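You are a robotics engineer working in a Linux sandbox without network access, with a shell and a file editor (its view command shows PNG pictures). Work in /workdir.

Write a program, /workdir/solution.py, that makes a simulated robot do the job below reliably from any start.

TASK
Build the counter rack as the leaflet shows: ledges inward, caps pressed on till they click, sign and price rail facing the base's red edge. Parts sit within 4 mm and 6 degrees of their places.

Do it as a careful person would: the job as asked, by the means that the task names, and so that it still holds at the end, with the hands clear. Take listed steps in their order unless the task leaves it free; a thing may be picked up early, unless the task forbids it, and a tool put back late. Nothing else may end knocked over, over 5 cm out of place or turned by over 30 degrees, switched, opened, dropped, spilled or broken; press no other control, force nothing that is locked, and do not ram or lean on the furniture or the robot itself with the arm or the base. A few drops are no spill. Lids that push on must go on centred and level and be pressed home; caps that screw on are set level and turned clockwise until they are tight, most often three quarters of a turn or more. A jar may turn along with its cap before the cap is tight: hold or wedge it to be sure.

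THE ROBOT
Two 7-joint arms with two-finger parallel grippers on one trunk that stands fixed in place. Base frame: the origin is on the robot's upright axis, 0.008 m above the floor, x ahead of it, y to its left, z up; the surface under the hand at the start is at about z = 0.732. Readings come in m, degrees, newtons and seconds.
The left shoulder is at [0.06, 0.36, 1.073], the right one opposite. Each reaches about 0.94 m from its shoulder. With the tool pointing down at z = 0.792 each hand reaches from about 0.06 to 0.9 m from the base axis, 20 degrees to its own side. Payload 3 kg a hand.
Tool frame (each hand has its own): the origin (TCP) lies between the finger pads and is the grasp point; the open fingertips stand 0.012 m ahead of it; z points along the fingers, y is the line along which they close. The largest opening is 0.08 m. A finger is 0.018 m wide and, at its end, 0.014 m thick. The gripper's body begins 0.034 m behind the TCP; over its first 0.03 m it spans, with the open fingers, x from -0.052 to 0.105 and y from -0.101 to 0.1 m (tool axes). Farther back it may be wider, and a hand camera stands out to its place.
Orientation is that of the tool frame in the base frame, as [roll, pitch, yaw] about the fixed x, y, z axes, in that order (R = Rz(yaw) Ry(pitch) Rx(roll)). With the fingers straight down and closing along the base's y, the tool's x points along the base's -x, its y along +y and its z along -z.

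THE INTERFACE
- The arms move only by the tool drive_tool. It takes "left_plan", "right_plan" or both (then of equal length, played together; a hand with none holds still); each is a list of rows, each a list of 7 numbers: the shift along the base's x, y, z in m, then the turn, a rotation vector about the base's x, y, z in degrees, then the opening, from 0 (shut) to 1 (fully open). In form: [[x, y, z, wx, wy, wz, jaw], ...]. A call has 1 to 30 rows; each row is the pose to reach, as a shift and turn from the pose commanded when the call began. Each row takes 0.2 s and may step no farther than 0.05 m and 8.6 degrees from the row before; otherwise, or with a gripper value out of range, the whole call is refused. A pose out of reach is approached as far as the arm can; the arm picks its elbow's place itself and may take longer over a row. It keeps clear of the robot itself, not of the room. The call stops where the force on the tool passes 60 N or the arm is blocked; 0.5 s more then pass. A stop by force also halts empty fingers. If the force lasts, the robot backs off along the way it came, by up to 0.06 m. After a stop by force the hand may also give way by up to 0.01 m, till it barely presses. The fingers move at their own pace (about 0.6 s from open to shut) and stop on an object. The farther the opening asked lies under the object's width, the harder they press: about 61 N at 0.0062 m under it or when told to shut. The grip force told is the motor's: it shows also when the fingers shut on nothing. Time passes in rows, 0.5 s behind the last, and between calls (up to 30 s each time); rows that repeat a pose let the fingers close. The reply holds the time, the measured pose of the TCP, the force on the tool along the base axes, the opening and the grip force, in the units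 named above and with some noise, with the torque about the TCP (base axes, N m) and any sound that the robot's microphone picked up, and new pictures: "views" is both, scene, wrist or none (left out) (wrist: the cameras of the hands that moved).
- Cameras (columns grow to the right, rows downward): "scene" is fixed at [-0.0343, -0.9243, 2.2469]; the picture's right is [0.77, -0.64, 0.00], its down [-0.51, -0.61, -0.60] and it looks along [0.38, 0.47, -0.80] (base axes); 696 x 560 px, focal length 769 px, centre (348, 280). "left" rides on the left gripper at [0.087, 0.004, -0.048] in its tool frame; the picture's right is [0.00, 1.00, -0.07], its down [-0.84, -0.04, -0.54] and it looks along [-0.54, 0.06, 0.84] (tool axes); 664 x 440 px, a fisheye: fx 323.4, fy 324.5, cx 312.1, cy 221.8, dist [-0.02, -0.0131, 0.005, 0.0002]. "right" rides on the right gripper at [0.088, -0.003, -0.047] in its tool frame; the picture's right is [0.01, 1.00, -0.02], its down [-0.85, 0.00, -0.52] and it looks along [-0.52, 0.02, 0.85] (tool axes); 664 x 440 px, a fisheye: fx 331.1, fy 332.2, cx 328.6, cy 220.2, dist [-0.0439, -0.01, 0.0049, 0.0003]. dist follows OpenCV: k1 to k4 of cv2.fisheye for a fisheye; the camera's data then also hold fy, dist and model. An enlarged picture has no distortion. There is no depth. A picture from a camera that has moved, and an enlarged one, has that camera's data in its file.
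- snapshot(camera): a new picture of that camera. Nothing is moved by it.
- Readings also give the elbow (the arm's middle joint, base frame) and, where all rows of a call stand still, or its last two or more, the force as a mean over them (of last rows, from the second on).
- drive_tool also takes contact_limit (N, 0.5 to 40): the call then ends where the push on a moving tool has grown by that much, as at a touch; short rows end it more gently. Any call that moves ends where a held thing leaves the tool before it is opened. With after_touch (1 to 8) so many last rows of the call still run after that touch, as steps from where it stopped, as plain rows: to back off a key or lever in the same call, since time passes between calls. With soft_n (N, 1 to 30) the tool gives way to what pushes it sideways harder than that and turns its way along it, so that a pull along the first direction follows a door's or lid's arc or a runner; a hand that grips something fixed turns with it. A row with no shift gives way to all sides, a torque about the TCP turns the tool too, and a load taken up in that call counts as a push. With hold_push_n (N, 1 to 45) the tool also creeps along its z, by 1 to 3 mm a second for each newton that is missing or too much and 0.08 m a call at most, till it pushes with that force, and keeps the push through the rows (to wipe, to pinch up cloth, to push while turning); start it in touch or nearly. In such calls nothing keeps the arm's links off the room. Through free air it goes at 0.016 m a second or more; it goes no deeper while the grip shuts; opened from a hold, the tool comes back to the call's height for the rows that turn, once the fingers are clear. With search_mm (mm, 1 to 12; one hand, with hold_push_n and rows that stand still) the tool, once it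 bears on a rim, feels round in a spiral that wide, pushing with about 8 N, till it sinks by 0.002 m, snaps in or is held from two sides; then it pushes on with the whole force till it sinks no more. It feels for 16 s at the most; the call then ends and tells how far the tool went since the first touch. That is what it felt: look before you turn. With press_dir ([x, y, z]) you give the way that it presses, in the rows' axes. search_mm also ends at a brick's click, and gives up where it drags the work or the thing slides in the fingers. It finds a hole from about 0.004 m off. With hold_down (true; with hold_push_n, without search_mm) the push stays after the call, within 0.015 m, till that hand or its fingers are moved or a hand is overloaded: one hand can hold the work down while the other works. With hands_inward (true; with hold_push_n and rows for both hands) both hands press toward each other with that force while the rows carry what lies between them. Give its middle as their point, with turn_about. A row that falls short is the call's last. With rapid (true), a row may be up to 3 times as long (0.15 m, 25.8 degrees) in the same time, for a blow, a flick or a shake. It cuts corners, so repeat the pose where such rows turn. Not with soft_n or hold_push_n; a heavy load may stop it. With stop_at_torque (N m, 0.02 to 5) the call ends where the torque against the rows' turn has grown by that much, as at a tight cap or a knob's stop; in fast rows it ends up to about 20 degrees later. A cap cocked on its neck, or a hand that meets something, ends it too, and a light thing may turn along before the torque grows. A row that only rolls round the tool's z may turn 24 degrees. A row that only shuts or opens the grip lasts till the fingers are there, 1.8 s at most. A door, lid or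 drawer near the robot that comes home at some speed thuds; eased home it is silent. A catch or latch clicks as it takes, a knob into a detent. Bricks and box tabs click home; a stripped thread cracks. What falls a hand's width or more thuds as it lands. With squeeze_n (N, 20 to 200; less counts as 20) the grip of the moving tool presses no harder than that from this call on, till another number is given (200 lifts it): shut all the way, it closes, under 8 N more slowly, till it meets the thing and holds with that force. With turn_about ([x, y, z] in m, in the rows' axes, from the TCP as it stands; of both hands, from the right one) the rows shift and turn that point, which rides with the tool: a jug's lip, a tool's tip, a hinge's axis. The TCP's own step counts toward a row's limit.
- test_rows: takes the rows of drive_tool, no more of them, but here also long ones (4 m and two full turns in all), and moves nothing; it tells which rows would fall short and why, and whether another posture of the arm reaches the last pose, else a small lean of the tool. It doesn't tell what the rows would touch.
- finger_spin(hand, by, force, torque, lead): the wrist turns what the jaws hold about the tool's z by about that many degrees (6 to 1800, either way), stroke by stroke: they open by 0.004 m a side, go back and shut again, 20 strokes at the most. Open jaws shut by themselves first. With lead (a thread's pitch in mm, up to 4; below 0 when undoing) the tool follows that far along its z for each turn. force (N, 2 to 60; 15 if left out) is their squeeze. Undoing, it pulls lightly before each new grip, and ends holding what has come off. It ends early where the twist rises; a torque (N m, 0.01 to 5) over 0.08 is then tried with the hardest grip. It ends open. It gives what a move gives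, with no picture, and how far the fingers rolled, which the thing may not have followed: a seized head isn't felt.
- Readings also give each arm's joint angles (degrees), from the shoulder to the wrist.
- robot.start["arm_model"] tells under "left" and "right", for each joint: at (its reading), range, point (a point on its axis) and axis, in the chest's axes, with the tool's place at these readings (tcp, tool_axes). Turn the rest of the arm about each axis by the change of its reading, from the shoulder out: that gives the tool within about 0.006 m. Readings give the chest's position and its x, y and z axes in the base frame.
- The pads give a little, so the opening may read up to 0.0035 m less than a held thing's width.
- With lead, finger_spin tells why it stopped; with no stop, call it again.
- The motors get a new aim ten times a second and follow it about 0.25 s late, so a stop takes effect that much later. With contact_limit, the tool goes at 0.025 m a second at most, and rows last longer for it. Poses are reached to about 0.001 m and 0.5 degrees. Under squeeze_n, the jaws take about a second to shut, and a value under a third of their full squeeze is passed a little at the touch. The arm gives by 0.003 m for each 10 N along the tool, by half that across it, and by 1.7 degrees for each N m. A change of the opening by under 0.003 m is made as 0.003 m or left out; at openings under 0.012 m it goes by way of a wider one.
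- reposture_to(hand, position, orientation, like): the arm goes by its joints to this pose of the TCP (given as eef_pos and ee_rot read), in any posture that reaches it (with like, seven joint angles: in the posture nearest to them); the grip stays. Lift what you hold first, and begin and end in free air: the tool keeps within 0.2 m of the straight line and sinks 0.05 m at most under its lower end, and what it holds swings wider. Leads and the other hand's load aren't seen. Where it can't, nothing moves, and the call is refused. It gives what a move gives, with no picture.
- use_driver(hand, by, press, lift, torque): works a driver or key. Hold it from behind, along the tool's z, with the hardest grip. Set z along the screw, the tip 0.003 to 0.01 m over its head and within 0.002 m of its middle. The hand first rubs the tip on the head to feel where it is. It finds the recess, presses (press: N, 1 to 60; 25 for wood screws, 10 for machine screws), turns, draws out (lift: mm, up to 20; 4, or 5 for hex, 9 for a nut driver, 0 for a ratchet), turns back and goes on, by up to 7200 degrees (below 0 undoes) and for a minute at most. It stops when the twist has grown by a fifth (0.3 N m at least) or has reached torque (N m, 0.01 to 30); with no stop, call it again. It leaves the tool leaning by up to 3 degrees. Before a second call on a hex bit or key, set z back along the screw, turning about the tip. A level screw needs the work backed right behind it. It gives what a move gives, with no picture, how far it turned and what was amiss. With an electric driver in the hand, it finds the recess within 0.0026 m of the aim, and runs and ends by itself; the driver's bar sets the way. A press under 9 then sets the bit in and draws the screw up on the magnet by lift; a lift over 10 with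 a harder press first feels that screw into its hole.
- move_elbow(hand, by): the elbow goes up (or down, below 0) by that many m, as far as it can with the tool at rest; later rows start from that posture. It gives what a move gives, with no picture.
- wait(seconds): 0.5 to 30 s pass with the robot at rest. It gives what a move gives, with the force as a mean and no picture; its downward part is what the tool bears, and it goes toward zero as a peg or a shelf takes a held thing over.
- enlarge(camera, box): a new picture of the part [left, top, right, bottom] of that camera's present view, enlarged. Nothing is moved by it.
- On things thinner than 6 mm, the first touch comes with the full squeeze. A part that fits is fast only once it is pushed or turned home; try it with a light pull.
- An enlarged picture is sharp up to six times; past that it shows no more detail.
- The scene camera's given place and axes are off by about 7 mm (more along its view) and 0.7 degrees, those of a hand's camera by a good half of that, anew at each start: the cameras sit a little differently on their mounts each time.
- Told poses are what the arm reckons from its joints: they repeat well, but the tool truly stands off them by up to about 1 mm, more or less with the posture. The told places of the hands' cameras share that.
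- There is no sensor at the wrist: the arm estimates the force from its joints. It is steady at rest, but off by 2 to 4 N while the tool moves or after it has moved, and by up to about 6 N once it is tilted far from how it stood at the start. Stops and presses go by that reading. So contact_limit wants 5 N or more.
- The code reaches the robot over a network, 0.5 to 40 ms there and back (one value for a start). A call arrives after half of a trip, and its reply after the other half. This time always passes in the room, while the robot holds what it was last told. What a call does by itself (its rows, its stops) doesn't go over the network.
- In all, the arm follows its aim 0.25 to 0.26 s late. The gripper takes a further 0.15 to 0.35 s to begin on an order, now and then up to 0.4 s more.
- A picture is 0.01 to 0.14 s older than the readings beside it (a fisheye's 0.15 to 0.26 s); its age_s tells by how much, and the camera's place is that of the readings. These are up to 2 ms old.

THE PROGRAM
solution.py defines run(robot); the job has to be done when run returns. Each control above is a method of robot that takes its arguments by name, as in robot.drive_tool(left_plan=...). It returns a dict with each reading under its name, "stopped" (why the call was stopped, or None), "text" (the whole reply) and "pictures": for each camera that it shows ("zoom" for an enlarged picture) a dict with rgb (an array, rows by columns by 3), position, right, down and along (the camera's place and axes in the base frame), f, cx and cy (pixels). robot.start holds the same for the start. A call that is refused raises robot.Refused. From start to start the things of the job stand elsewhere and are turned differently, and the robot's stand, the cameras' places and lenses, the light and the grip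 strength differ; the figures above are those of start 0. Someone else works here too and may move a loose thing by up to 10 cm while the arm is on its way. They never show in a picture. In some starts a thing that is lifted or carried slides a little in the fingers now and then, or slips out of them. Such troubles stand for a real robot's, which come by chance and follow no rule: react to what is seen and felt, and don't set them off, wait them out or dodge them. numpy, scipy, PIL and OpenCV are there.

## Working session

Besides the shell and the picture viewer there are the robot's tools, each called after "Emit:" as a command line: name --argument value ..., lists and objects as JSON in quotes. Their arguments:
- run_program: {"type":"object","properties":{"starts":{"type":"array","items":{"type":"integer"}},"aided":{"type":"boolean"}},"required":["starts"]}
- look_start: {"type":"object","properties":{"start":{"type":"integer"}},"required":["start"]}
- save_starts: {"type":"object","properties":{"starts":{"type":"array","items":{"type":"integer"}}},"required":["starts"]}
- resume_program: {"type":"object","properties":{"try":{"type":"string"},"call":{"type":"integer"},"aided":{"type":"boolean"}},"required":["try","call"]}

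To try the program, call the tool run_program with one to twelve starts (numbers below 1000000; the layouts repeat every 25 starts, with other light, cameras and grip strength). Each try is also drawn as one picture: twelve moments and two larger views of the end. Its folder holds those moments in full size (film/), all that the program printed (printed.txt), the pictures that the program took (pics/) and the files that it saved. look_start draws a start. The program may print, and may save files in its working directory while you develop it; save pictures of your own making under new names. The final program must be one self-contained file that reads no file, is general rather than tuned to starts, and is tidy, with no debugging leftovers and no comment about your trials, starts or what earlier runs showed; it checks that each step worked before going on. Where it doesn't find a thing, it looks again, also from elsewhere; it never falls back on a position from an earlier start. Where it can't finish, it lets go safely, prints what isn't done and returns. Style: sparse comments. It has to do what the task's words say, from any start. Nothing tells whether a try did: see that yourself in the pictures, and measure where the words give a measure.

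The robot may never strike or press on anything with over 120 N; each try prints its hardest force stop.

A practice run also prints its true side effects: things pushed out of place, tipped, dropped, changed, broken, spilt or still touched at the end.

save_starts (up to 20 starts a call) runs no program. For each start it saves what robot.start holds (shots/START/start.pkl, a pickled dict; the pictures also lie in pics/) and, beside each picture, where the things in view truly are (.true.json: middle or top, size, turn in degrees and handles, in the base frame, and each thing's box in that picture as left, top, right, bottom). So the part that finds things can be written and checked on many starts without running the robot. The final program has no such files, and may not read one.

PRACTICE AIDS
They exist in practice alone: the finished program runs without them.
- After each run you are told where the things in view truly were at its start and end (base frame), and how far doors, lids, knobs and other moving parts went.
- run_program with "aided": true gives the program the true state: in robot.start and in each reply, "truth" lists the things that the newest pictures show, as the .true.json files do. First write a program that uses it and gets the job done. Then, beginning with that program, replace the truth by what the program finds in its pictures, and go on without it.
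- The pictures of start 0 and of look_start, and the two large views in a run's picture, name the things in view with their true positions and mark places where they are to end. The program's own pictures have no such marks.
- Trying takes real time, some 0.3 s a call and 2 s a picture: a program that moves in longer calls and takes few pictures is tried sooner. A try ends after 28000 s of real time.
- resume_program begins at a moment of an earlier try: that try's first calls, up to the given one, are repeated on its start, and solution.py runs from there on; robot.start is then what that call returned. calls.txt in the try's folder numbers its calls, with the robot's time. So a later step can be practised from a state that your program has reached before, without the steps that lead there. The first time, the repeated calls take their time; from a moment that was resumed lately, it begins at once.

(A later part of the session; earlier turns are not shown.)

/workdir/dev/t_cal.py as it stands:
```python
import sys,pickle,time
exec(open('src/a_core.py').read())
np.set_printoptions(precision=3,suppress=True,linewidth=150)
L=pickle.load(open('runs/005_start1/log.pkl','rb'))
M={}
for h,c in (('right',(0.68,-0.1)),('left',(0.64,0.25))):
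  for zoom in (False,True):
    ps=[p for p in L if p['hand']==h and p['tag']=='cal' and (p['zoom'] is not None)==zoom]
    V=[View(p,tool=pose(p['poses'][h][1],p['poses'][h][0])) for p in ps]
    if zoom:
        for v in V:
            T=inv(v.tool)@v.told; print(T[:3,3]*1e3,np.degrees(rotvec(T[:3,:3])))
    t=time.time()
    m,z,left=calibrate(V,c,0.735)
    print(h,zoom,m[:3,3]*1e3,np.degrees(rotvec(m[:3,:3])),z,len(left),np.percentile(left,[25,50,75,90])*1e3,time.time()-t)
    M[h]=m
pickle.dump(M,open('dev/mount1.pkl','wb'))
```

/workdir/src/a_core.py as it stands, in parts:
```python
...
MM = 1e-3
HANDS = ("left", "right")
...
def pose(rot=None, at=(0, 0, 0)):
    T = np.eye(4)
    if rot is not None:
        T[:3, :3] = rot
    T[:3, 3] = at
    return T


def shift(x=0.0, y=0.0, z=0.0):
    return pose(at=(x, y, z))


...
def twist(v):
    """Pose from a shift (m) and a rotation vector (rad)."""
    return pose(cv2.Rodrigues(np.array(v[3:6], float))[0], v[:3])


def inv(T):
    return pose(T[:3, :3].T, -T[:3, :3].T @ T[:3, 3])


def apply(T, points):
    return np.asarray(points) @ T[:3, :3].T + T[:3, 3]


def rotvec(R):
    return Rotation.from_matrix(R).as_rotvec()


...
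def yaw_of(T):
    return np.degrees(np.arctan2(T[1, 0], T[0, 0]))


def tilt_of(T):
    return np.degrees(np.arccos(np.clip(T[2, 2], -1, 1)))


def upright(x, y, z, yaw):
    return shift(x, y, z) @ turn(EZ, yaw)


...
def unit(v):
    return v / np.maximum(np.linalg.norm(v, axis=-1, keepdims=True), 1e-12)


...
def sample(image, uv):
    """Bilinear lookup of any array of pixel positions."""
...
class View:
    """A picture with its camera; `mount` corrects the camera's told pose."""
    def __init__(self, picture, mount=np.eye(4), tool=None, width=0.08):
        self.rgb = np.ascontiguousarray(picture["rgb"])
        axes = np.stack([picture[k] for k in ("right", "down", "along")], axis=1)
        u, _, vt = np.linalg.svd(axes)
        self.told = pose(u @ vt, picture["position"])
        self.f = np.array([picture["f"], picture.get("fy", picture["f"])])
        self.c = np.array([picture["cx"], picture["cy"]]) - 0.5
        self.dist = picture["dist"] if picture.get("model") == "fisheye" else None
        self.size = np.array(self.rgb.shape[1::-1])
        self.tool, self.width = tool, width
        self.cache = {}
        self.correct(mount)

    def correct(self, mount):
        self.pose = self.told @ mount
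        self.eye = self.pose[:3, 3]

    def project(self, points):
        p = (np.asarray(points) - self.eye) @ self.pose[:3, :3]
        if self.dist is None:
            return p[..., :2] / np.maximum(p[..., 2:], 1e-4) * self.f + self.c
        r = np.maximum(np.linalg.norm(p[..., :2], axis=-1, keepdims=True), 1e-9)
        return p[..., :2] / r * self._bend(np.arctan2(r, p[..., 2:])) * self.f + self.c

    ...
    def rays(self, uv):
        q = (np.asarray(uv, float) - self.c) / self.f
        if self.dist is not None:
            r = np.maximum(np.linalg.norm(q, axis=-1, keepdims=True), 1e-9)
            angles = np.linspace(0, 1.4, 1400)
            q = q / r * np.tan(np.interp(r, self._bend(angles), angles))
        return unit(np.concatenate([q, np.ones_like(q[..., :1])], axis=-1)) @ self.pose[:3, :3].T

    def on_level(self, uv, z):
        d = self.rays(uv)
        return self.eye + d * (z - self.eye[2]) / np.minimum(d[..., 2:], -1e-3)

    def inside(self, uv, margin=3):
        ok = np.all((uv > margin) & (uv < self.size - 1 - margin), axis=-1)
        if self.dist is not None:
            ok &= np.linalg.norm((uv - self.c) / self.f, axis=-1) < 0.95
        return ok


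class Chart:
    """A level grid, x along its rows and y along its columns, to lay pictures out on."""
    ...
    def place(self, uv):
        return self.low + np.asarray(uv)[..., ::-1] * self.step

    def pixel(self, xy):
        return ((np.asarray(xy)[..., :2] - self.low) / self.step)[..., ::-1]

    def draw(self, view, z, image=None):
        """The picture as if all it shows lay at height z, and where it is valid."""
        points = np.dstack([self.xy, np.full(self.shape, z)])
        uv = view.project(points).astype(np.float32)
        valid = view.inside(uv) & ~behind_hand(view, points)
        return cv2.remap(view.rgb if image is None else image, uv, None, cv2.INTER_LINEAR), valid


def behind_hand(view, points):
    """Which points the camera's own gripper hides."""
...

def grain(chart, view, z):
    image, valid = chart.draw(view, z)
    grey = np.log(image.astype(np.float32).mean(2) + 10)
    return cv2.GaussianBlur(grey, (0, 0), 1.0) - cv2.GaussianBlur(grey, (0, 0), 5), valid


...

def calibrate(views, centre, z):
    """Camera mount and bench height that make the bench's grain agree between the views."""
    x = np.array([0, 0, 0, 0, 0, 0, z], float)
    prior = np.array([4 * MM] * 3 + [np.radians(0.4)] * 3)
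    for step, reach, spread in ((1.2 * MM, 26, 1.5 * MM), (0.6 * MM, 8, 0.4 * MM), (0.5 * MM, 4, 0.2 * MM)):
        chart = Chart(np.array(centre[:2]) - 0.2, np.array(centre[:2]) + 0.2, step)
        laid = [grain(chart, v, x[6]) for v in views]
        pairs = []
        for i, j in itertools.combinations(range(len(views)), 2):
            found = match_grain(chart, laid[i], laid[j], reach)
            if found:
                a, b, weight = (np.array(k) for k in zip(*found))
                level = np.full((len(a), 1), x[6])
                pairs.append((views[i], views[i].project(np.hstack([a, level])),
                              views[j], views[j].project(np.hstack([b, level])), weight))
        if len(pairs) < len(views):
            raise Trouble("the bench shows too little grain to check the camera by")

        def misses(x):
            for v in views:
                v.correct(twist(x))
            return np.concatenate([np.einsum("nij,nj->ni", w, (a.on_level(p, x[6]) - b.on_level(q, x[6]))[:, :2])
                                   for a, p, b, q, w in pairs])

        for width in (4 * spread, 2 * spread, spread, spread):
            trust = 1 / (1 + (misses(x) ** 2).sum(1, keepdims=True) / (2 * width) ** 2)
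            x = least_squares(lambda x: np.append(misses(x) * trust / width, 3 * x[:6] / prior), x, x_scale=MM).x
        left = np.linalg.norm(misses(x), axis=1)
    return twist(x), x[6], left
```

View /workdir/pics/m1.png

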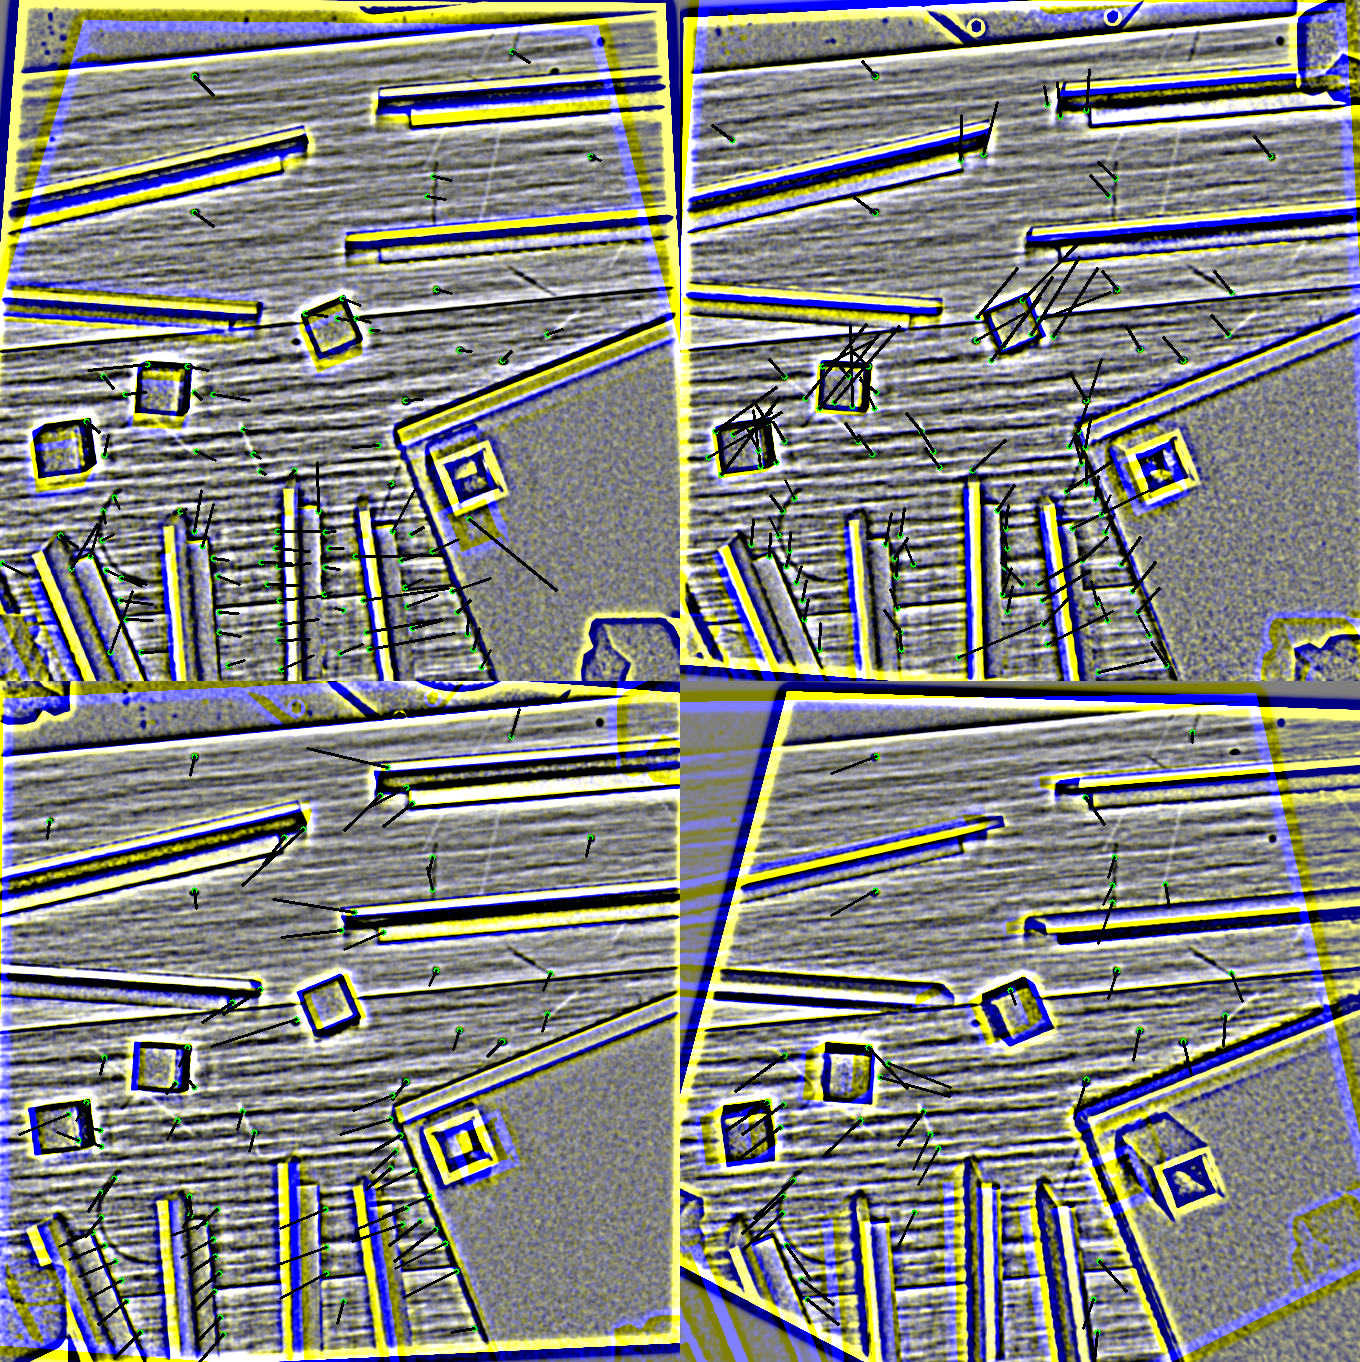

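```bash
cd /workdir; python3 - <<'E'
s=open('src/a_core.py').read()
a=s.index('def grain(');b=s.index('def calibrate(')
s=s[:a]+'''def log_colour(rgb):
    """Redness, blueness and brightness, each as a logarithm."""
    r, g, b = np.moveaxis(np.log(np.asarray(rgb, np.float32) + 12), -1, 0)
    return np.stack([r - g, b - g, (r + g + b) / 3], axis=-1)


def wood_colour(colours):
    warm = colours[(colours[..., 0] - colours[..., 1] > 0.28) & (colours[..., 0] > 0.02)]
    return np.median(warm if len(warm) > 100 else colours.reshape(-1, 3), axis=0)


def grain(chart, view, z):
    """The bench's grain at even contrast, and where it shows."""
    image, valid = chart.draw(view, z)
    colour = log_colour(cv2.GaussianBlur(image, (0, 0), 1.5))
    valid &= np.all(np.abs(colour - wood_colour(colour[valid])) < (0.15, 0.22, 0.7), axis=-1)
    valid = cv2.erode(valid.astype(np.uint8), np.ones((7, 7), np.uint8)).astype(np.float32)

    def blur(a, sigma):
        return cv2.GaussianBlur(a * valid, (0, 0), sigma) / (cv2.GaussianBlur(valid, (0, 0), sigma) + 1e-4)

    grey = np.log(image.astype(np.float32) @ np.float32([0.3, 0.5, 0.2]) + 10)
    fine = blur(grey, 1.0) - blur(grey, 4)
    return valid * fine / np.sqrt(blur(fine ** 2, 7) + 1e-5), valid


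def match_grain(chart, a, b, reach, half=20):
    """Patches of one laid-out picture found in another: both places and a weight matrix."""
    (image_a, valid_a), (image_b, valid_b) = a, b
    both = cv2.blur(valid_a * valid_b, (2 * half + 1,) * 2)
    r = half + reach
    found = []
    for v, u in itertools.product(*(range(r, n - r, 3 * half // 2) for n in chart.shape)):
        if both[v, u] < 0.7:
            continue
        patch = image_a[v - half:v + half + 1, u - half:u + half + 1]
        score = cv2.matchTemplate(image_b[v - r:v + r + 1, u - r:u + r + 1], patch, cv2.TM_CCOEFF_NORMED)
        _, best, _, (i, j) = cv2.minMaxLoc(score)
        if best < 0.65 or not (0 < i < 2 * reach and 0 < j < 2 * reach):
            continue
        s = score[j - 1:j + 2, i - 1:i + 2].astype(float)
        cross = (s[2, 2] + s[0, 0] - s[0, 2] - s[2, 0]) / 4
        curve = -np.array([[s[1, 0] + s[1, 2] - 2 * best, cross], [cross, s[0, 1] + s[2, 1] - 2 * best]])
        values, axes = np.linalg.eigh(curve)
        if values[0] < 0.002:
            continue
        fine = np.linalg.solve(curve, [(s[1, 2] - s[1, 0]) / 2, (s[2, 1] - s[0, 1]) / 2])
        weight = (axes * np.minimum(values / 0.15, 1) ** 0.6).T[:, ::-1]
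        found.append((chart.place([u, v]), chart.place(np.array([u + i - reach, v + j - reach]) + fine), weight))
    return found


'''+s[b:]
open('src/a_core.py','w').write(s)
E
python3 dev/t_cal.py | grep -v '^\['
cat > dev/t_cal2.py <<'E'
import sys,pickle,time
exec(open('src/a_core.py').read())
np.set_printoptions(precision=2,suppress=True,linewidth=150)
L=pickle.load(open('runs/005_start1/log.pkl','rb'))
M=pickle.load(open('dev/mount1.pkl','rb'))
h,c='right',(0.68,-0.1)
ps=[p for p in L if p['hand']==h and p['tag']=='cal']
V=[View(p,M[h],tool=pose(p['poses'][h][1],p['poses'][h][0])) for p in ps]
z=0.7463
chart=Chart(np.array(c)-.2,np.array(c)+.2,.5e-3)
laid=[grain(chart,v,z) for v in V]
pairs=[]
for i,j in itertools.combinations(range(len(V)),2):
    f=match_grain(chart,laid[i],laid[j],5)
    if f:
        a,b,w=(np.array(k) for k in zip(*f)); lv=np.full((len(a),1),z)
        if j==i+1 and i%2==0: print('same pose',len(a),np.median(a-b,0)*1e3,np.median(np.linalg.norm(a-b,axis=1))*1e3, np.median(V[i].project(np.hstack([a,lv]))-V[i].project(np.hstack([b,lv])),0), (V[i].eye-V[j].eye)*1e3)
        pairs.append((V[i],V[i].project(np.hstack([a,lv])),V[j],V[j].project(np.hstack([b,lv])),w))
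def misses(x):
    for k,v in enumerate(V): v.correct(M[h]@twist(x[6*k:6*k+6]))
    return np.concatenate([np.einsum("nij,nj->ni", w, (a.on_level(p, z) - b.on_level(q, z))[:, :2]) for a, p, b, q, w in pairs])
x=np.zeros(6*len(V))
for wd in (.4e-3,.2e-3,.1e-3):
    tr=1/(1+(misses(x)**2).sum(1,keepdims=True)/(2*wd)**2)
    x=least_squares(lambda x:np.append(misses(x)*tr/wd,x/np.tile([.5e-3]*3+[1.5e-3]*3,len(V))),x,x_scale=1e-3,max_nfev=4).x
    print(np.percentile(np.linalg.norm(misses(x),axis=1),[25,50,75,90])*1e3)
X=x.reshape(-1,6); print(np.hstack([X[:,:3]*1e3,np.degrees(X[:,3:])]))
E
python3 dev/t_cal2.py
```

```text
right False [ 2.233  0.539 -3.471] [-0.074  0.362  0.19 ] 0.7462455287782229 3959 [0.142 0.243 0.367 0.508] 10.029584884643555
right True [ 2.131  0.461 -9.366] [-0.044  0.334  0.255] 0.7463359759719891 4826 [0.118 0.216 0.361 0.493] 7.876446723937988
left False [ 2.538 -0.906  5.839] [ 0.251  0.465 -0.526] 0.7467164191569863 3516 [0.115 0.193 0.304 0.474] 9.237266302108765
left True [ 2.089 -0.591  2.55 ] [ 0.337  0.505 -0.519] 0.7469278478331511 3695 [0.111 0.187 0.302 0.443] 7.358947038650513
same pose 153 [-0.31 -0.35] 0.5838635006274043 [-0.35 -0.27] [0. 0. 0.]
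same pose 211 [-0.31 -0.26] 0.5259785281221754 [-0.24 -0.28] [0. 0. 0.]
same pose 186 [ 0.32 -0.37] 0.5573284732439687 [-0.3  -0.34] [0. 0. 0.]
same pose 176 [-0.33  0.28] 0.5426988861060953 [-0.3  -0.24] [0. 0. 0.]
same pose 106 [-0.3  -0.36] 0.633898385018325 [-0.39 -0.27] [0. 0. 0.]
same pose 191 [-0.21 -0.35] 0.5496004904615513 [-0.26 -0.26] [0. 0. 0.]
same pose 201 [-0.39 -0.21] 0.5859053779456874 [-0.22 -0.3 ] [0. 0. 0.]
same pose 138 [0.44 0.13] 0.5966334890987247 [-0.31 -0.3 ] [-0. -0. -0.]
[0.06 0.1  0.17 0.27]
[0.06 0.1  0.17 0.26]
[0.06 0.1  0.17 0.27]
[[ 0.59 -0.17  0.34  0.   -0.11 -0.08]
 [ 0.15 -0.29  0.53  0.03 -0.08 -0.08]
 [ 0.32  0.28  0.52  0.09 -0.12 -0.03]
 [-0.26 -0.29  0.57  0.05 -0.07 -0.03]
 [ 0.76  0.3   0.48  0.07  0.03 -0.01]
 [-0.09 -0.51  0.41 -0.    0.11  0.01]
 [ 0.93  0.74  0.73 -0.04 -0.19 -0.04]
 [ 0.05 -0.06  0.65 -0.13 -0.1  -0.02]
 [ 0.36 -0.26  0.28 -0.02 -0.07 -0.1 ]
 [ 0.17 -0.27  0.43  0.03 -0.08 -0.1 ]
 [ 0.21  0.31  0.36  0.05 -0.07 -0.11]
 [-0.05 -0.    0.44  0.05 -0.08 -0.1 ]
 [ 0.4  -0.26  0.51  0.01 -0.1   0.01]
 [-0.05 -0.65  0.68 -0.   -0.08 -0.02]
 [ 1.08  0.2   0.34 -0.01  0.03  0.01]
 [ 0.39 -0.57  0.58 -0.08  0.09  0.06]]
```

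```bash
cd /workdir; sed -i 's/picture\["cy"\]\]) - 0.5$/picture["cy"]]) - 0.25/' src/a_core.py
cat > src/b_fit.py <<'E'


# ---------------------------------------------------------------- shapes

def box(x, y, z, bevel=0.0):
    """Corners of a box; a single number is a half size about zero."""
    spans = np.array([(-k, k) if np.isscalar(k) else k for k in (x, y, z)], float)
    signs = np.array(list(itertools.product((-1, 1), repeat=3)))
    corners = spans.mean(1) + signs * np.abs(spans[:, 1] - spans[:, 0]) / 2
    if not bevel:
        return corners
    return np.concatenate([corners - signs * bevel * (1 - axis) for axis in np.eye(3)])


def prism(outline, span, axis):
    """Corners of an outline drawn out along an axis."""
    return np.concatenate([np.insert(np.array(outline, float), axis, k, axis=1) for k in span])


class Shape:
    """Convex pieces, given in mm, with the edges between their faces."""

    def __init__(self, pieces, tints=None):
        self.corners = np.concatenate(pieces) * MM
        ends, sides, owner, planes, first = [], [], [], [], 0
        for number, piece in enumerate(pieces):
            hull = ConvexHull(piece * MM)
            planes.append(np.unique(hull.equations.round(7) + 0.0, axis=0))
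            for a, neighbours in enumerate(hull.neighbors):
                for k, b in enumerate(neighbours):
                    normals = hull.equations[[a, b], :3]
                    if a < b and normals[0] @ normals[1] < 0.999:
                        ends.append(first + np.delete(hull.simplices[a], k))
                        sides.append(normals)
                        owner.append(number)
            first += len(piece)
        self.ends, self.sides = np.array(ends), np.array(sides)
        self.piece_tints = np.array(tints if isinstance(tints, list) else [tints or ""] * len(pieces))
        self.tints = self.piece_tints[owner]
        self.planes = np.concatenate(planes).astype(np.float32)
        self.starts = np.cumsum([0] + [len(p) for p in planes[:-1]])
        self.low, self.high = self.corners.min(0), self.corners.max(0)

    def hits(self, eye, points, grow=0.0):
        """How far along each line from the eye each piece is met; infinite where it is not."""
        d = (points - eye).astype(np.float32)
        result = np.full((len(d), len(self.starts)), np.inf, np.float32)
        d[d == 0] = 1e-9
        a, b = (self.low - abs(grow) - eye) / d, (self.high + abs(grow) - eye) / d
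        near = np.minimum(a, b).max(1) < np.maximum(a, b).min(1)
        if near.any():
            slope = d[near] @ self.planes[:, :3].T
            slope[slope == 0] = 1e-12
            t = np.float32(grow - self.planes[:, :3] @ eye - self.planes[:, 3]) / slope
            enter = np.maximum.reduceat(np.where(slope < 0, t, 0), self.starts, axis=1)
            leave = np.minimum.reduceat(np.where(slope > 0, t, np.inf), self.starts, axis=1)
            result[near] = np.where(enter < leave, enter, np.inf)
        return result


class Thing:
    def __init__(self, kind, at, scale=1.0):
        self.kind, self.shape, self.pose, self.scale = kind, SHAPES[kind], at, scale

    def world(self, points):
        return apply(self.pose, np.asarray(points) * self.scale)

    def local(self, points):
        return apply(inv(self.pose), points) / self.scale

    def hits(self, eye, points, grow=0.0):
        return self.shape.hits(self.local(eye), self.local(points), grow)

    def moved(self, at):
        return Thing(self.kind, at, self.scale)

    @property
    def at(self):
        return self.pose[:3, 3]


# ---------------------------------------------------------------- fitting shapes to pictures

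class Marks:
    """Points on those edges of a thing that a view should show."""

    def __init__(self, view, thing, others=(), spacing=7):
        self.view, shape = view, thing.shape
        eye = thing.local(view.eye)
        a, b = shape.corners[shape.ends.T]
        facing = np.einsum("nkj,nj->nk", shape.sides, unit(eye - (a + b) / 2))
        reach = np.maximum(np.minimum(*(np.linalg.norm(k - eye, axis=1) for k in (a, b))), 0.05)
        pixels = np.linalg.norm(np.cross(b - a, unit(eye - (a + b) / 2)), axis=1) / reach * view.f[0]
        count = np.where(facing.max(1) > 0, np.round(pixels / spacing), 0).astype(int)
        edge = np.repeat(np.arange(len(a)), count)
        part = (np.arange(len(edge)) - np.repeat(np.cumsum(count) - count, count) + 0.5) / count[edge]
        local = a[edge] + (b - a)[edge] * part[:, None]
        points = thing.world(local)
        keep = view.inside(view.project(points), 6) & ~behind_hand(view, points)
        keep[keep] = thing.hits(view.eye, points[keep], -0.05 * MM).min(1) > 1
        for other in others:
            if other is not thing:
                keep[keep] = other.hits(view.eye, points[keep], 0.3 * MM).min(1) > 1
        self.edge, self.part, self.local, points = edge[keep], part[keep], local[keep], points[keep]
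        self.uv = view.project(points)
        self.along = unit(view.project(thing.world(self.local + unit(b - a)[self.edge] * 1e-4)) - self.uv)
        across = self.along[:, ::-1] * (1, -1)
        outward = view.project(thing.world(self.local + shape.sides[self.edge].sum(1) * 1e-4)) - self.uv
        self.across = across * np.where((across * outward).sum(1, keepdims=True) < 0, -1, 1)
        self.tints = shape.tints[self.edge]
        self.depth = np.linalg.norm(points - view.eye, axis=1)
        self.step = facing[self.edge].min(1) < 0
        beside = view.eye + view.rays(self.uv + 0.3 * self.across)
        self.outline = self.step.copy()
        for other in {thing, *others}:
            if other is thing or set(other.shape.piece_tints) & set(self.tints) - {""}:
                same = self.tints[:, None] == other.shape.piece_tints
                self.outline &= ~(np.isfinite(other.hits(view.eye, beside)) & same).any(1)

    def profile(self, image, reach):
        """Mean colours across the edges, every half pixel."""
        steps = np.arange(-2 * reach - 4, 2 * reach + 5) / 2
        line = self.uv[:, None] + self.across[:, None] * steps[:, None]
        return np.mean([sample(image, line + k * self.along[:, None]) for k in (-2.4, -1.2, 0, 1.2, 2.4)], axis=0)

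    def search(self, reach):
        """Finds up to three likely places of each edge in the picture, with their worth."""
        colours = self.profile(toned(self.view), reach)
        slope = np.linalg.norm(colours[:, 2:] - colours[:, :-2], axis=2)
        before, here, after = slope[:, 2:-4], slope[:, 3:-3], slope[:, 4:-2]
        worth = np.where((here > before) & (here >= after), np.maximum(here - 1.5, 0) / (here + 8), 0)
        worth[~self.step] *= 0.5
        for tint in set(self.tints) - {""}:
            member = self.profile(tint_map(self.view, tint), reach)
            drop = np.clip(1.5 * (member[:, :-8] - member[:, 8:]), 0.03, 1)
            mine = self.tints == tint
            worth[mine & self.outline] *= drop[mine & self.outline]
            worth[mine & ~self.outline] *= 0.6 * (1.03 - drop[mine & ~self.outline])
        fine = (after - before) / np.maximum(2 * (2 * here - before - after), 1e-6)
        offsets = (np.arange(here.shape[1]) + np.clip(fine, -1, 1)) / 2 - reach
        best = np.argsort(-worth * (1 - 0.3 * np.abs(offsets) / reach), axis=1)[:, :3]
        self.worth, self.offsets = (np.take_along_axis(k, best, axis=1) for k in (worth, offsets))
        return self

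    def shifts(self, points):
        return ((self.view.project(points) - self.uv) * self.across).sum(1)


def toned(view):
    if "toned" not in view.cache:
        view.cache["toned"] = cv2.GaussianBlur(22 * np.sqrt(view.rgb.astype(np.float32) + 10), (0, 0), 0.7)
    return view.cache["toned"]


def settle(marks, shifts, x, spread, widths):
    """Robust Gauss-Newton steps toward the found edges; widths are in pixels, from coarse to fine."""
    worth, offsets = (np.concatenate([getattr(m, k) for m in marks]) for k in ("worth", "offsets"))
    start, base = x.copy(), shifts(x)
    slopes = np.stack([(shifts(x + 1e-5 * d) - base) / 1e-5 for d in np.eye(len(x))], axis=1)
    for width in widths:
        miss = offsets - (base + slopes @ (x - start))[:, None]
        pull = worth ** 2 * np.exp(-0.5 * (miss / width[:, None]) ** 2)
        weight = pull / (pull.sum(1, keepdims=True) + 0.004) * worth / (2.5 * width[:, None]) ** 2
        stiffness = slopes.T @ (slopes * weight.sum(1, keepdims=True)) + np.diag(spread ** -2.0)
        x = x + np.linalg.solve(stiffness, slopes.T @ (weight * miss).sum(1) - x / spread ** 2)
    return x, np.linalg.inv(stiffness)


def fit(views, things, arrange, spread, others=(), slack=4 * MM):
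    """Tunes the numbers that `arrange` turns into the things' poses, until their edges match the views."""
    spread = np.array(spread, float)
    x, doubt = np.zeros(len(spread)), np.diag(spread ** 2)
    scene = [*things, *others]
    for stage in [slack * 0.5 ** k for k in range(6) if slack * 0.5 ** k > 1.2 * MM] + [0.8 * MM, 0.4 * MM]:
        arrange(x)
        pairs = [(t, Marks(v, t, scene)) for v in views for t in things]
        pairs = [(t, m) for t, m in pairs if len(m.uv)]
        if not pairs:
            break
        sizes = [np.maximum(stage * m.view.f[0] / m.depth, 1.6) for _, m in pairs]
        marks = [m.search(int(min(np.median(size) + 2, 60))) for (_, m), size in zip(pairs, sizes)]

        def shifts(x):
            arrange(x)
            return np.concatenate([m.shifts(t.world(m.local)) for t, m in pairs])

        x, doubt = settle(marks, shifts, x, spread, [np.concatenate(sizes) * k for k in np.geomspace(0.7, 0.25, 8)])
    arrange(x)
    return x, doubt


def support(views, thing, others=(), within=0.5 * MM):
    """How well the views bear out a thing's edges (0 to 1), and on how many marks."""
    total = count = 0
    for view in views:
        m = Marks(view, thing, others)
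        if m.step.any():
            size = np.maximum(within * view.f[0] / m.depth, 1.0)
            m.search(int(np.median(size) + 2))
            found = (np.minimum(m.worth / 0.25, 1) * np.exp(-0.5 * (m.offsets / size[:, None]) ** 4)).max(1)
            counted = m.outline | (m.step & (m.tints == ""))
            total, count = total + found[counted].sum(), count + counted.sum()
    return total / max(count, 1), count


LEVEL = (10, 10, 0, 0, 0, 10)


def fit_pose(views, thing, freedom=LEVEL, others=(), slack=4 * MM, about=None):
    """Fits one thing; freedom is the likely shift (mm) and turn (degrees) on each axis of `about`."""
    spread = np.array(freedom) * ([MM] * 3 + [np.radians(1)] * 3)
    free = np.flatnonzero(spread)
    about = thing.pose if about is None else about
    offset = inv(about) @ thing.pose

    def arrange(x):
        v = np.zeros(6)
        v[free] = x
        thing.pose = about @ twist(v) @ offset

    fit(views, [thing], arrange, spread[free], others, slack)
    return support(views, thing, others)
E
cat > dev/meas.py <<'E'
import sys,pickle,time
for f in ('a_core','b_fit'): exec(open(f'src/{f}.py').read())
np.set_printoptions(precision=2,suppress=True,linewidth=170)
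SHAPES={}
def load(run,M,sel=lambda p:True):
    L=pickle.load(open(f'runs/{run}/log.pkl','rb')); out=[]
    for p in L:
        if p['zoom'] and sel(p) and p['hand']!='scene':
            h=p['hand'];v=View(p,M[h],tool=pose(p['poses'][h][1],p['poses'][h][0]));v.tag=p['tag'];v.hand=h;v.poses={k:pose(q[1],q[0]) for k,q in p['poses'].items()};out.append(v)
    return out
def overlay(view,things,others=(),size=660,crop=True,pts=None):
    ms=[Marks(view,t,[*things,*others],spacing=3) for t in things]
    uv=np.concatenate([m.uv for m in ms]) if pts is None else view.project(pts)
    if crop and len(uv):
        lo,hi=uv.min(0)-12,uv.max(0)+12
    else: lo,hi=np.zeros(2),view.size
    k=size/max(hi-lo)
    im=cv2.warpAffine(view.rgb[...,::-1],np.array([[k,0,-lo[0]*k],[0,k,-lo[1]*k]]),(size,size),flags=cv2.INTER_CUBIC)
    for m in ms:
        for p,o,s in zip((m.uv-lo)*k,m.outline,m.step):
            cv2.circle(im,tuple(np.round(p*8).astype(int)),6,(0,255,0) if o else (255,255,0) if s else (255,0,255),-1,cv2.LINE_AA,3)
    return im
def sheet(ims,out='pics/m1.png',cols=3):
    ims=list(ims)
    while len(ims)%cols: ims.append(np.zeros_like(ims[0]))
    cv2.imwrite(out,np.vstack([np.hstack(ims[i:i+cols]) for i in range(0,len(ims),cols)]))
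def measure(views,build,dims,poses,free,stages=(4,2,1,.6,.4,.4),dspread=2,fixed=(),tint=None):
    names=[k for k in dims if k not in fixed]; nd=len(names); nf=len(free)
    x=np.zeros(nd+nf*len(poses)+3*len(views))
    spread=np.array([dspread*MM]*nd+[(.01 if k<3 else .1) for k in free]*len(poses)+[.3*MM]*3*len(views))
    base=[v.pose.copy() for v in views]
    def get(x):
        d=dict(dims)
        for k,v in zip(names,x): d[k]+=v/MM
        Ts=[]
        for i,T in enumerate(poses):
            v=np.zeros(6);v[list(free)]=x[nd+nf*i:nd+nf*(i+1)];Ts.append(T@twist(v))
        for i,v in enumerate(views):
            v.pose=shift(*x[nd+nf*len(poses)+3*i:][:3])@base[i]; v.eye=v.pose[:3,3]
        return d,Ts
    for st in stages:
        d,Ts=get(x); SHAPES['m']=Shape(build(**d),tint); th=[Thing('m',T) for T in Ts]
        pairs=[(i,Marks(v,t,th,5)) for v in views for i,t in enumerate(th)]; pairs=[(i,m) for i,m in pairs if len(m.uv)]
        sizes=[np.maximum(st*MM*m.view.f[0]/m.depth,1.6) for _,m in pairs]
        marks=[m.search(int(np.median(s)+2)) for (_,m),s in zip(pairs,sizes)]
        E=SHAPES['m'].ends
        def shifts(x):
            d,Ts=get(x);C=np.concatenate(build(**d))*MM
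            return np.concatenate([m.shifts(apply(Ts[i],C[E[m.edge,0]]*(1-m.part[:,None])+C[E[m.edge,1]]*m.part[:,None])) for i,m in pairs])
        sp=spread.copy()
        if st>2: sp[:nd]*=.02
        x,cov=settle(marks,shifts,x,sp,[np.concatenate(sizes)*k for k in np.geomspace(.7,.25,8)])
    d,Ts=get(x); SHAPES['m']=Shape(build(**d),tint); th=[Thing('m',T) for T in Ts]
    print({k:'%.2f+-%.2f'%(d[k],np.sqrt(cov[i,i])*1e3) for i,k in enumerate(names)})
    for t in th: print('  ',t.at*1e3,'yaw %.2f tilt %.2f'%(yaw_of(t.pose),tilt_of(t.pose)),support(views,t,th))
    print('  view shifts',np.abs(x[nd+nf*len(poses):]).max()*1e3)
    return th
E
cat > dev/m0.py <<'E'
exec(open('dev/meas.py').read())
M={h:np.eye(4) for h in HANDS}
for h,c in (('right',(0.68,-0.1)),('left',(0.66,0.28))):
    V=[v for v in load('005_start1',M) if v.hand==h and 500<v.f[0]<1200]
    m,z,left=calibrate(V,c,0.74)
    print(h,m[:3,3]*1e3,np.degrees(rotvec(m[:3,:3])),z,len(left),np.percentile(left,[25,50,75,90])*1e3)
    M[h]=m
pickle.dump(M,open('dev/mount1.pkl','wb'))
E
python3 dev/m0.py
cat > dev/m1.py <<'E'
exec(open('dev/meas.py').read())
M=pickle.load(open('dev/mount1.pkl','rb'))
V=load('004_start1',M)
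def tri(obs):
    A=np.zeros((3,3));b=np.zeros(3)
    for v,uv in obs:
        d=v.rays(np.array(uv,float));P=np.eye(3)-np.outer(d,d);A+=P;b+=P@v.eye
    return np.linalg.solve(A,b)
# hand side view as an orthophoto in the tool's x-z plane
ims=[]
for v,ax in ((V[6],0),(V[7],1)):
    T=v.poses['right']
    a=np.arange(-.13,.13,.00025);z=np.arange(-.2,.03,.00025)
    P=np.zeros((len(z),len(a),3));P[...,ax]=a;P[...,2]=z[:,None]
    if ax==1: P[...,0]=0.01
    im=sample(v.rgb[...,::-1].copy(),v.project(apply(T,P))).copy()
    im=(255*(im/255)**.7).astype(np.uint8)
    for k in range(-12,13,2): cv2.line(im,(int((k/100+.13)*4000),0),(int((k/100+.13)*4000),2000),(0,255,0),1);cv2.putText(im,str(k*10),(int((k/100+.13)*4000),15),0,.5,(255,0,0),2)
    for k in range(-18,3,2): cv2.line(im,(0,int((k/100+.2)*4000)),(2000,int((k/100+.2)*4000)),(0,255,0),1);cv2.putText(im,str(k*10),(0,int((k/100+.2)*4000)),0,.5,(255,0,0),2)
    ims.append(im)
sheet(ims,cols=2)
print((inv(V[0].tool)@V[0].pose)[:3,3]*1e3)
E
python3 dev/m1.py
```

```text
right [ 2.12  0.41 -4.42] [-0.07  0.35  0.19] 0.7464652646253991 9059 [0.1  0.19 0.34 0.48]
left [ 1.91 -0.32 -0.16] [ 0.34  0.56 -0.44] 0.7471826145674073 6164 [0.12 0.23 0.36 0.52]
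[ 90.57   5.52 -51.97]
```

View /workdir/pics/m1.png

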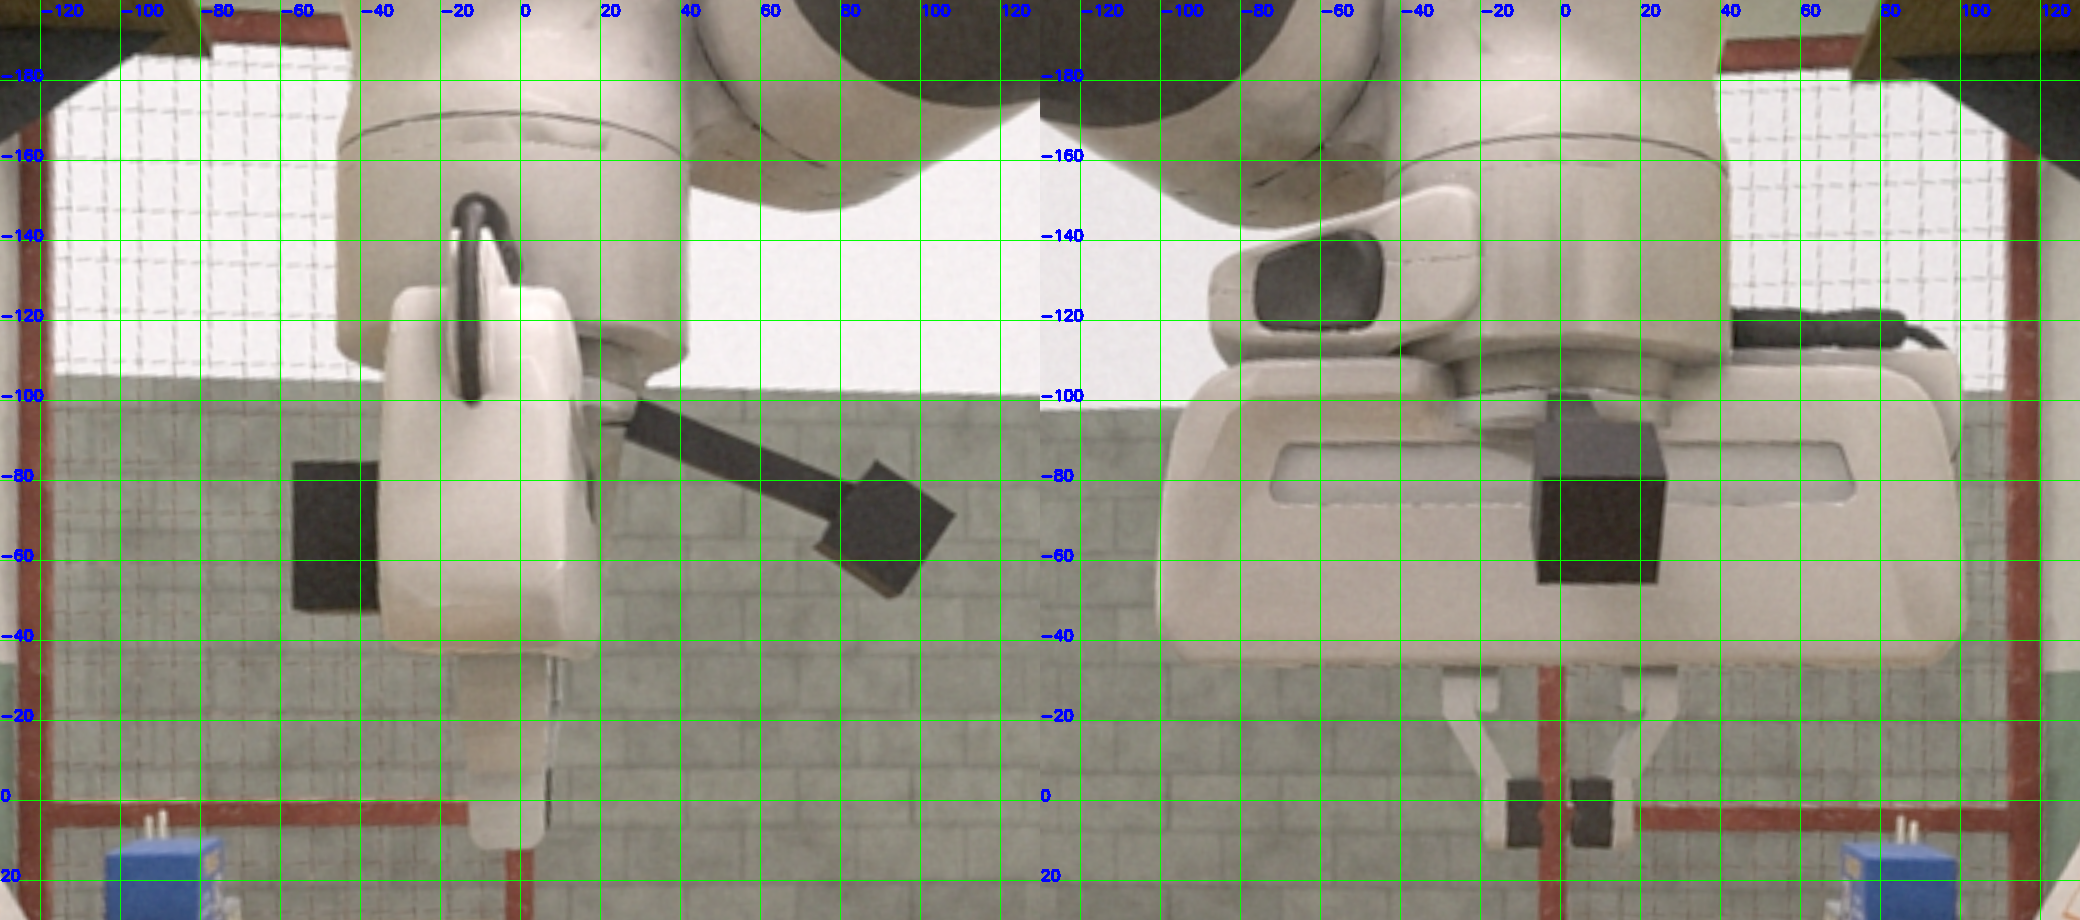

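```bash
cd /workdir; cat > dev/m2.py <<'E'
exec(open('dev/meas.py').read())
M=pickle.load(open('dev/mount1.pkl','rb'))
V=load('005_start1',M); R=[v for v in V if v.hand=='right' and 500<v.f[0]<1200]; Lf=[v for v in V if v.hand=='left']
z0=.7465
def beam(L,w,h,l,e,t,b): return [box(L,w,(0,h),b),box(l,(w-1,e),(0,t))]
ims=[]
th=measure(R,beam,dict(L=103,w=2.5,h=24,l=85,e=13.5,t=3,b=.6),[upright(.624-.0055,.005,z0,-85),upright(.556-.0055,.02,z0,-85)],(0,1,5))
v=[v for v in R if v.tag=='long'][1]; ims.append(overlay(v,th[:1]))
th=measure(R,beam,dict(L=59,w=2.5,h=24,l=43,e=13.5,t=3,b=.6),[upright(.816,-.075-.0055,z0,9),upright(.805,-.118-.0055,z0,2),upright(.823,-.171-.0055,z0,5)],(0,1,5))
v=[v for v in R if v.tag=='short'][1]; ims.append(overlay(v,th[:2]))
def base(X,Y,H,b,sx,sy,so,si,sh,sd,r0,r1,rh,rb):
    P=[box((-X,X),Y,(0,H),b),box((-r1,-r0),Y,(0,rh),rb)]
    for i,j in itertools.product((-1,1),repeat=2):
        w=np.array([(so,k*so,z) for k in (-1,1) for z in (H,sh)]+[(si,k*si,z) for k in (-1,1) for z in (H,sd)])
        for a in range(4): P.append(apply(upright(i*sx,j*sy,0,90*a),w))
    return P
def tri(obs):
    A=np.zeros((3,3));b=np.zeros(3)
    for v,uv in obs:
        d=v.rays(np.array(uv,float));P=np.eye(3)-np.outer(d,d);A+=P;b+=P@v.eye
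    return np.linalg.solve(A,b)
S=[v for v in R if v.tag=='socket']; B=[v for v in R if v.tag=='base'][0]
T=upright(.756,.088,z0,22)
p=tri([(S[0],((1194-996)/.75,(629-498)/.75)),(S[1],((1724-1494)/.75,(788-498)/.75))]);print(apply(inv(T),p)*1e3)
print(apply(inv(T),B.on_level(np.array([[37/.75,310/.75]]),p[2]))*1e3)
th=measure(R,base,dict(X=92,Y=137,H=12,b=1.5,sx=68,sy=112,so=13,si=9.5,sh=41,sd=38,r0=85,r1=95,rh=14,rb=1.5),[T@shift(x=.001)],(0,1,5))
ims+= [overlay(B,th),overlay(S[0],th,pts=th[0].world([(-.1,-.14,0),(-.05,-.09,.04),(-.1,-.09,0),(-.05,-.14,0)])),overlay(S[1],th)]
def board(X,Y,c,t,hx,hy,hz,b):
    return [prism([(i*(X-k*c),j*(Y-c+k*c)) for i in (-1,1) for j in (-1,1) for k in (0,1)],(0,t),2),box(hx,hy,(1,hz),b)]
th=measure(Lf,board,dict(X=106.5,Y=62,c=9,t=4,hx=5,hy=38,hz=34,b=1),[upright(.641,.312,.747,6)],(0,1,5))
ims.append(overlay([v for v in Lf if v.tag=='board'][1],th))
sheet(ims)
E
python3 dev/m2.py
```

```text
{'L': '103.19+-0.10', 'w': '2.13+-0.01', 'h': '22.74+-0.05', 'l': '87.40+-0.09', 'e': '13.53+-0.02', 't': '2.68+-0.06', 'b': '0.02+-0.02'}
   [618.47   5.18 746.5 ] yaw -84.59 tilt 0.00 (np.float64(0.9620213891681584), np.int64(1470))
   [550.57  20.5  746.5 ] yaw -85.04 tilt 0.00 (np.float64(0.9627141884730382), np.int64(933))
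  view shifts 0.4481370572184863
{'L': '58.74+-0.06', 'w': '2.43+-0.01', 'h': '22.23+-0.06', 'l': '43.20+-0.05', 'e': '13.25+-0.02', 't': '2.21+-0.07', 'b': '-0.01+-0.02'}
   [816.37 -80.04 746.5 ] yaw 8.52 tilt 0.00 (np.float64(0.971512318043543), np.int64(957))
   [ 806.36 -122.64  746.5 ] yaw 1.68 tilt 0.00 (np.float64(0.9793350329546747), np.int64(883))
   [ 824.11 -176.08  746.5 ] yaw 5.17 tilt 0.00 (np.float64(0.9748898304953907), np.int64(563))
  view shifts 0.42160152402192985
[ -68.58 -113.54   41.18]
[[  71.45 -112.01   41.18]]
{'X': '92.46+-0.09', 'Y': '136.94+-0.10', 'H': '11.04+-0.06', 'b': '0.04+-0.03', 'sx': '68.91+-0.04', 'sy': '113.12+-0.09', 'so': '13.00+-0.01', 'si': '8.99+-0.02', 'sh': '40.57+-0.06', 'sd': '38.61+-0.06', 'r0': '84.88+-0.06', 'r1': '93.93+-0.06', 'rh': '13.52+-0.04', 'rb': '0.04+-0.02'}
   [756.95  89.68 746.5 ] yaw 22.25 tilt 0.00 (np.float64(0.8960752806309003), np.int64(3775))
  view shifts 0.7771125342386898
{'X': '106.25+-0.06', 'Y': '62.21+-0.04', 'c': '8.83+-0.08', 't': '5.06+-0.09', 'hx': '5.49+-0.03', 'hy': '38.68+-0.06', 'hz': '33.42+-0.10', 'b': '0.01+-0.04'}
   [641.92 312.06 747.  ] yaw 5.76 tilt 0.00 (np.float64(0.9262482145278255), np.int64(1767))
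  view shifts 0.4567694574471813
```

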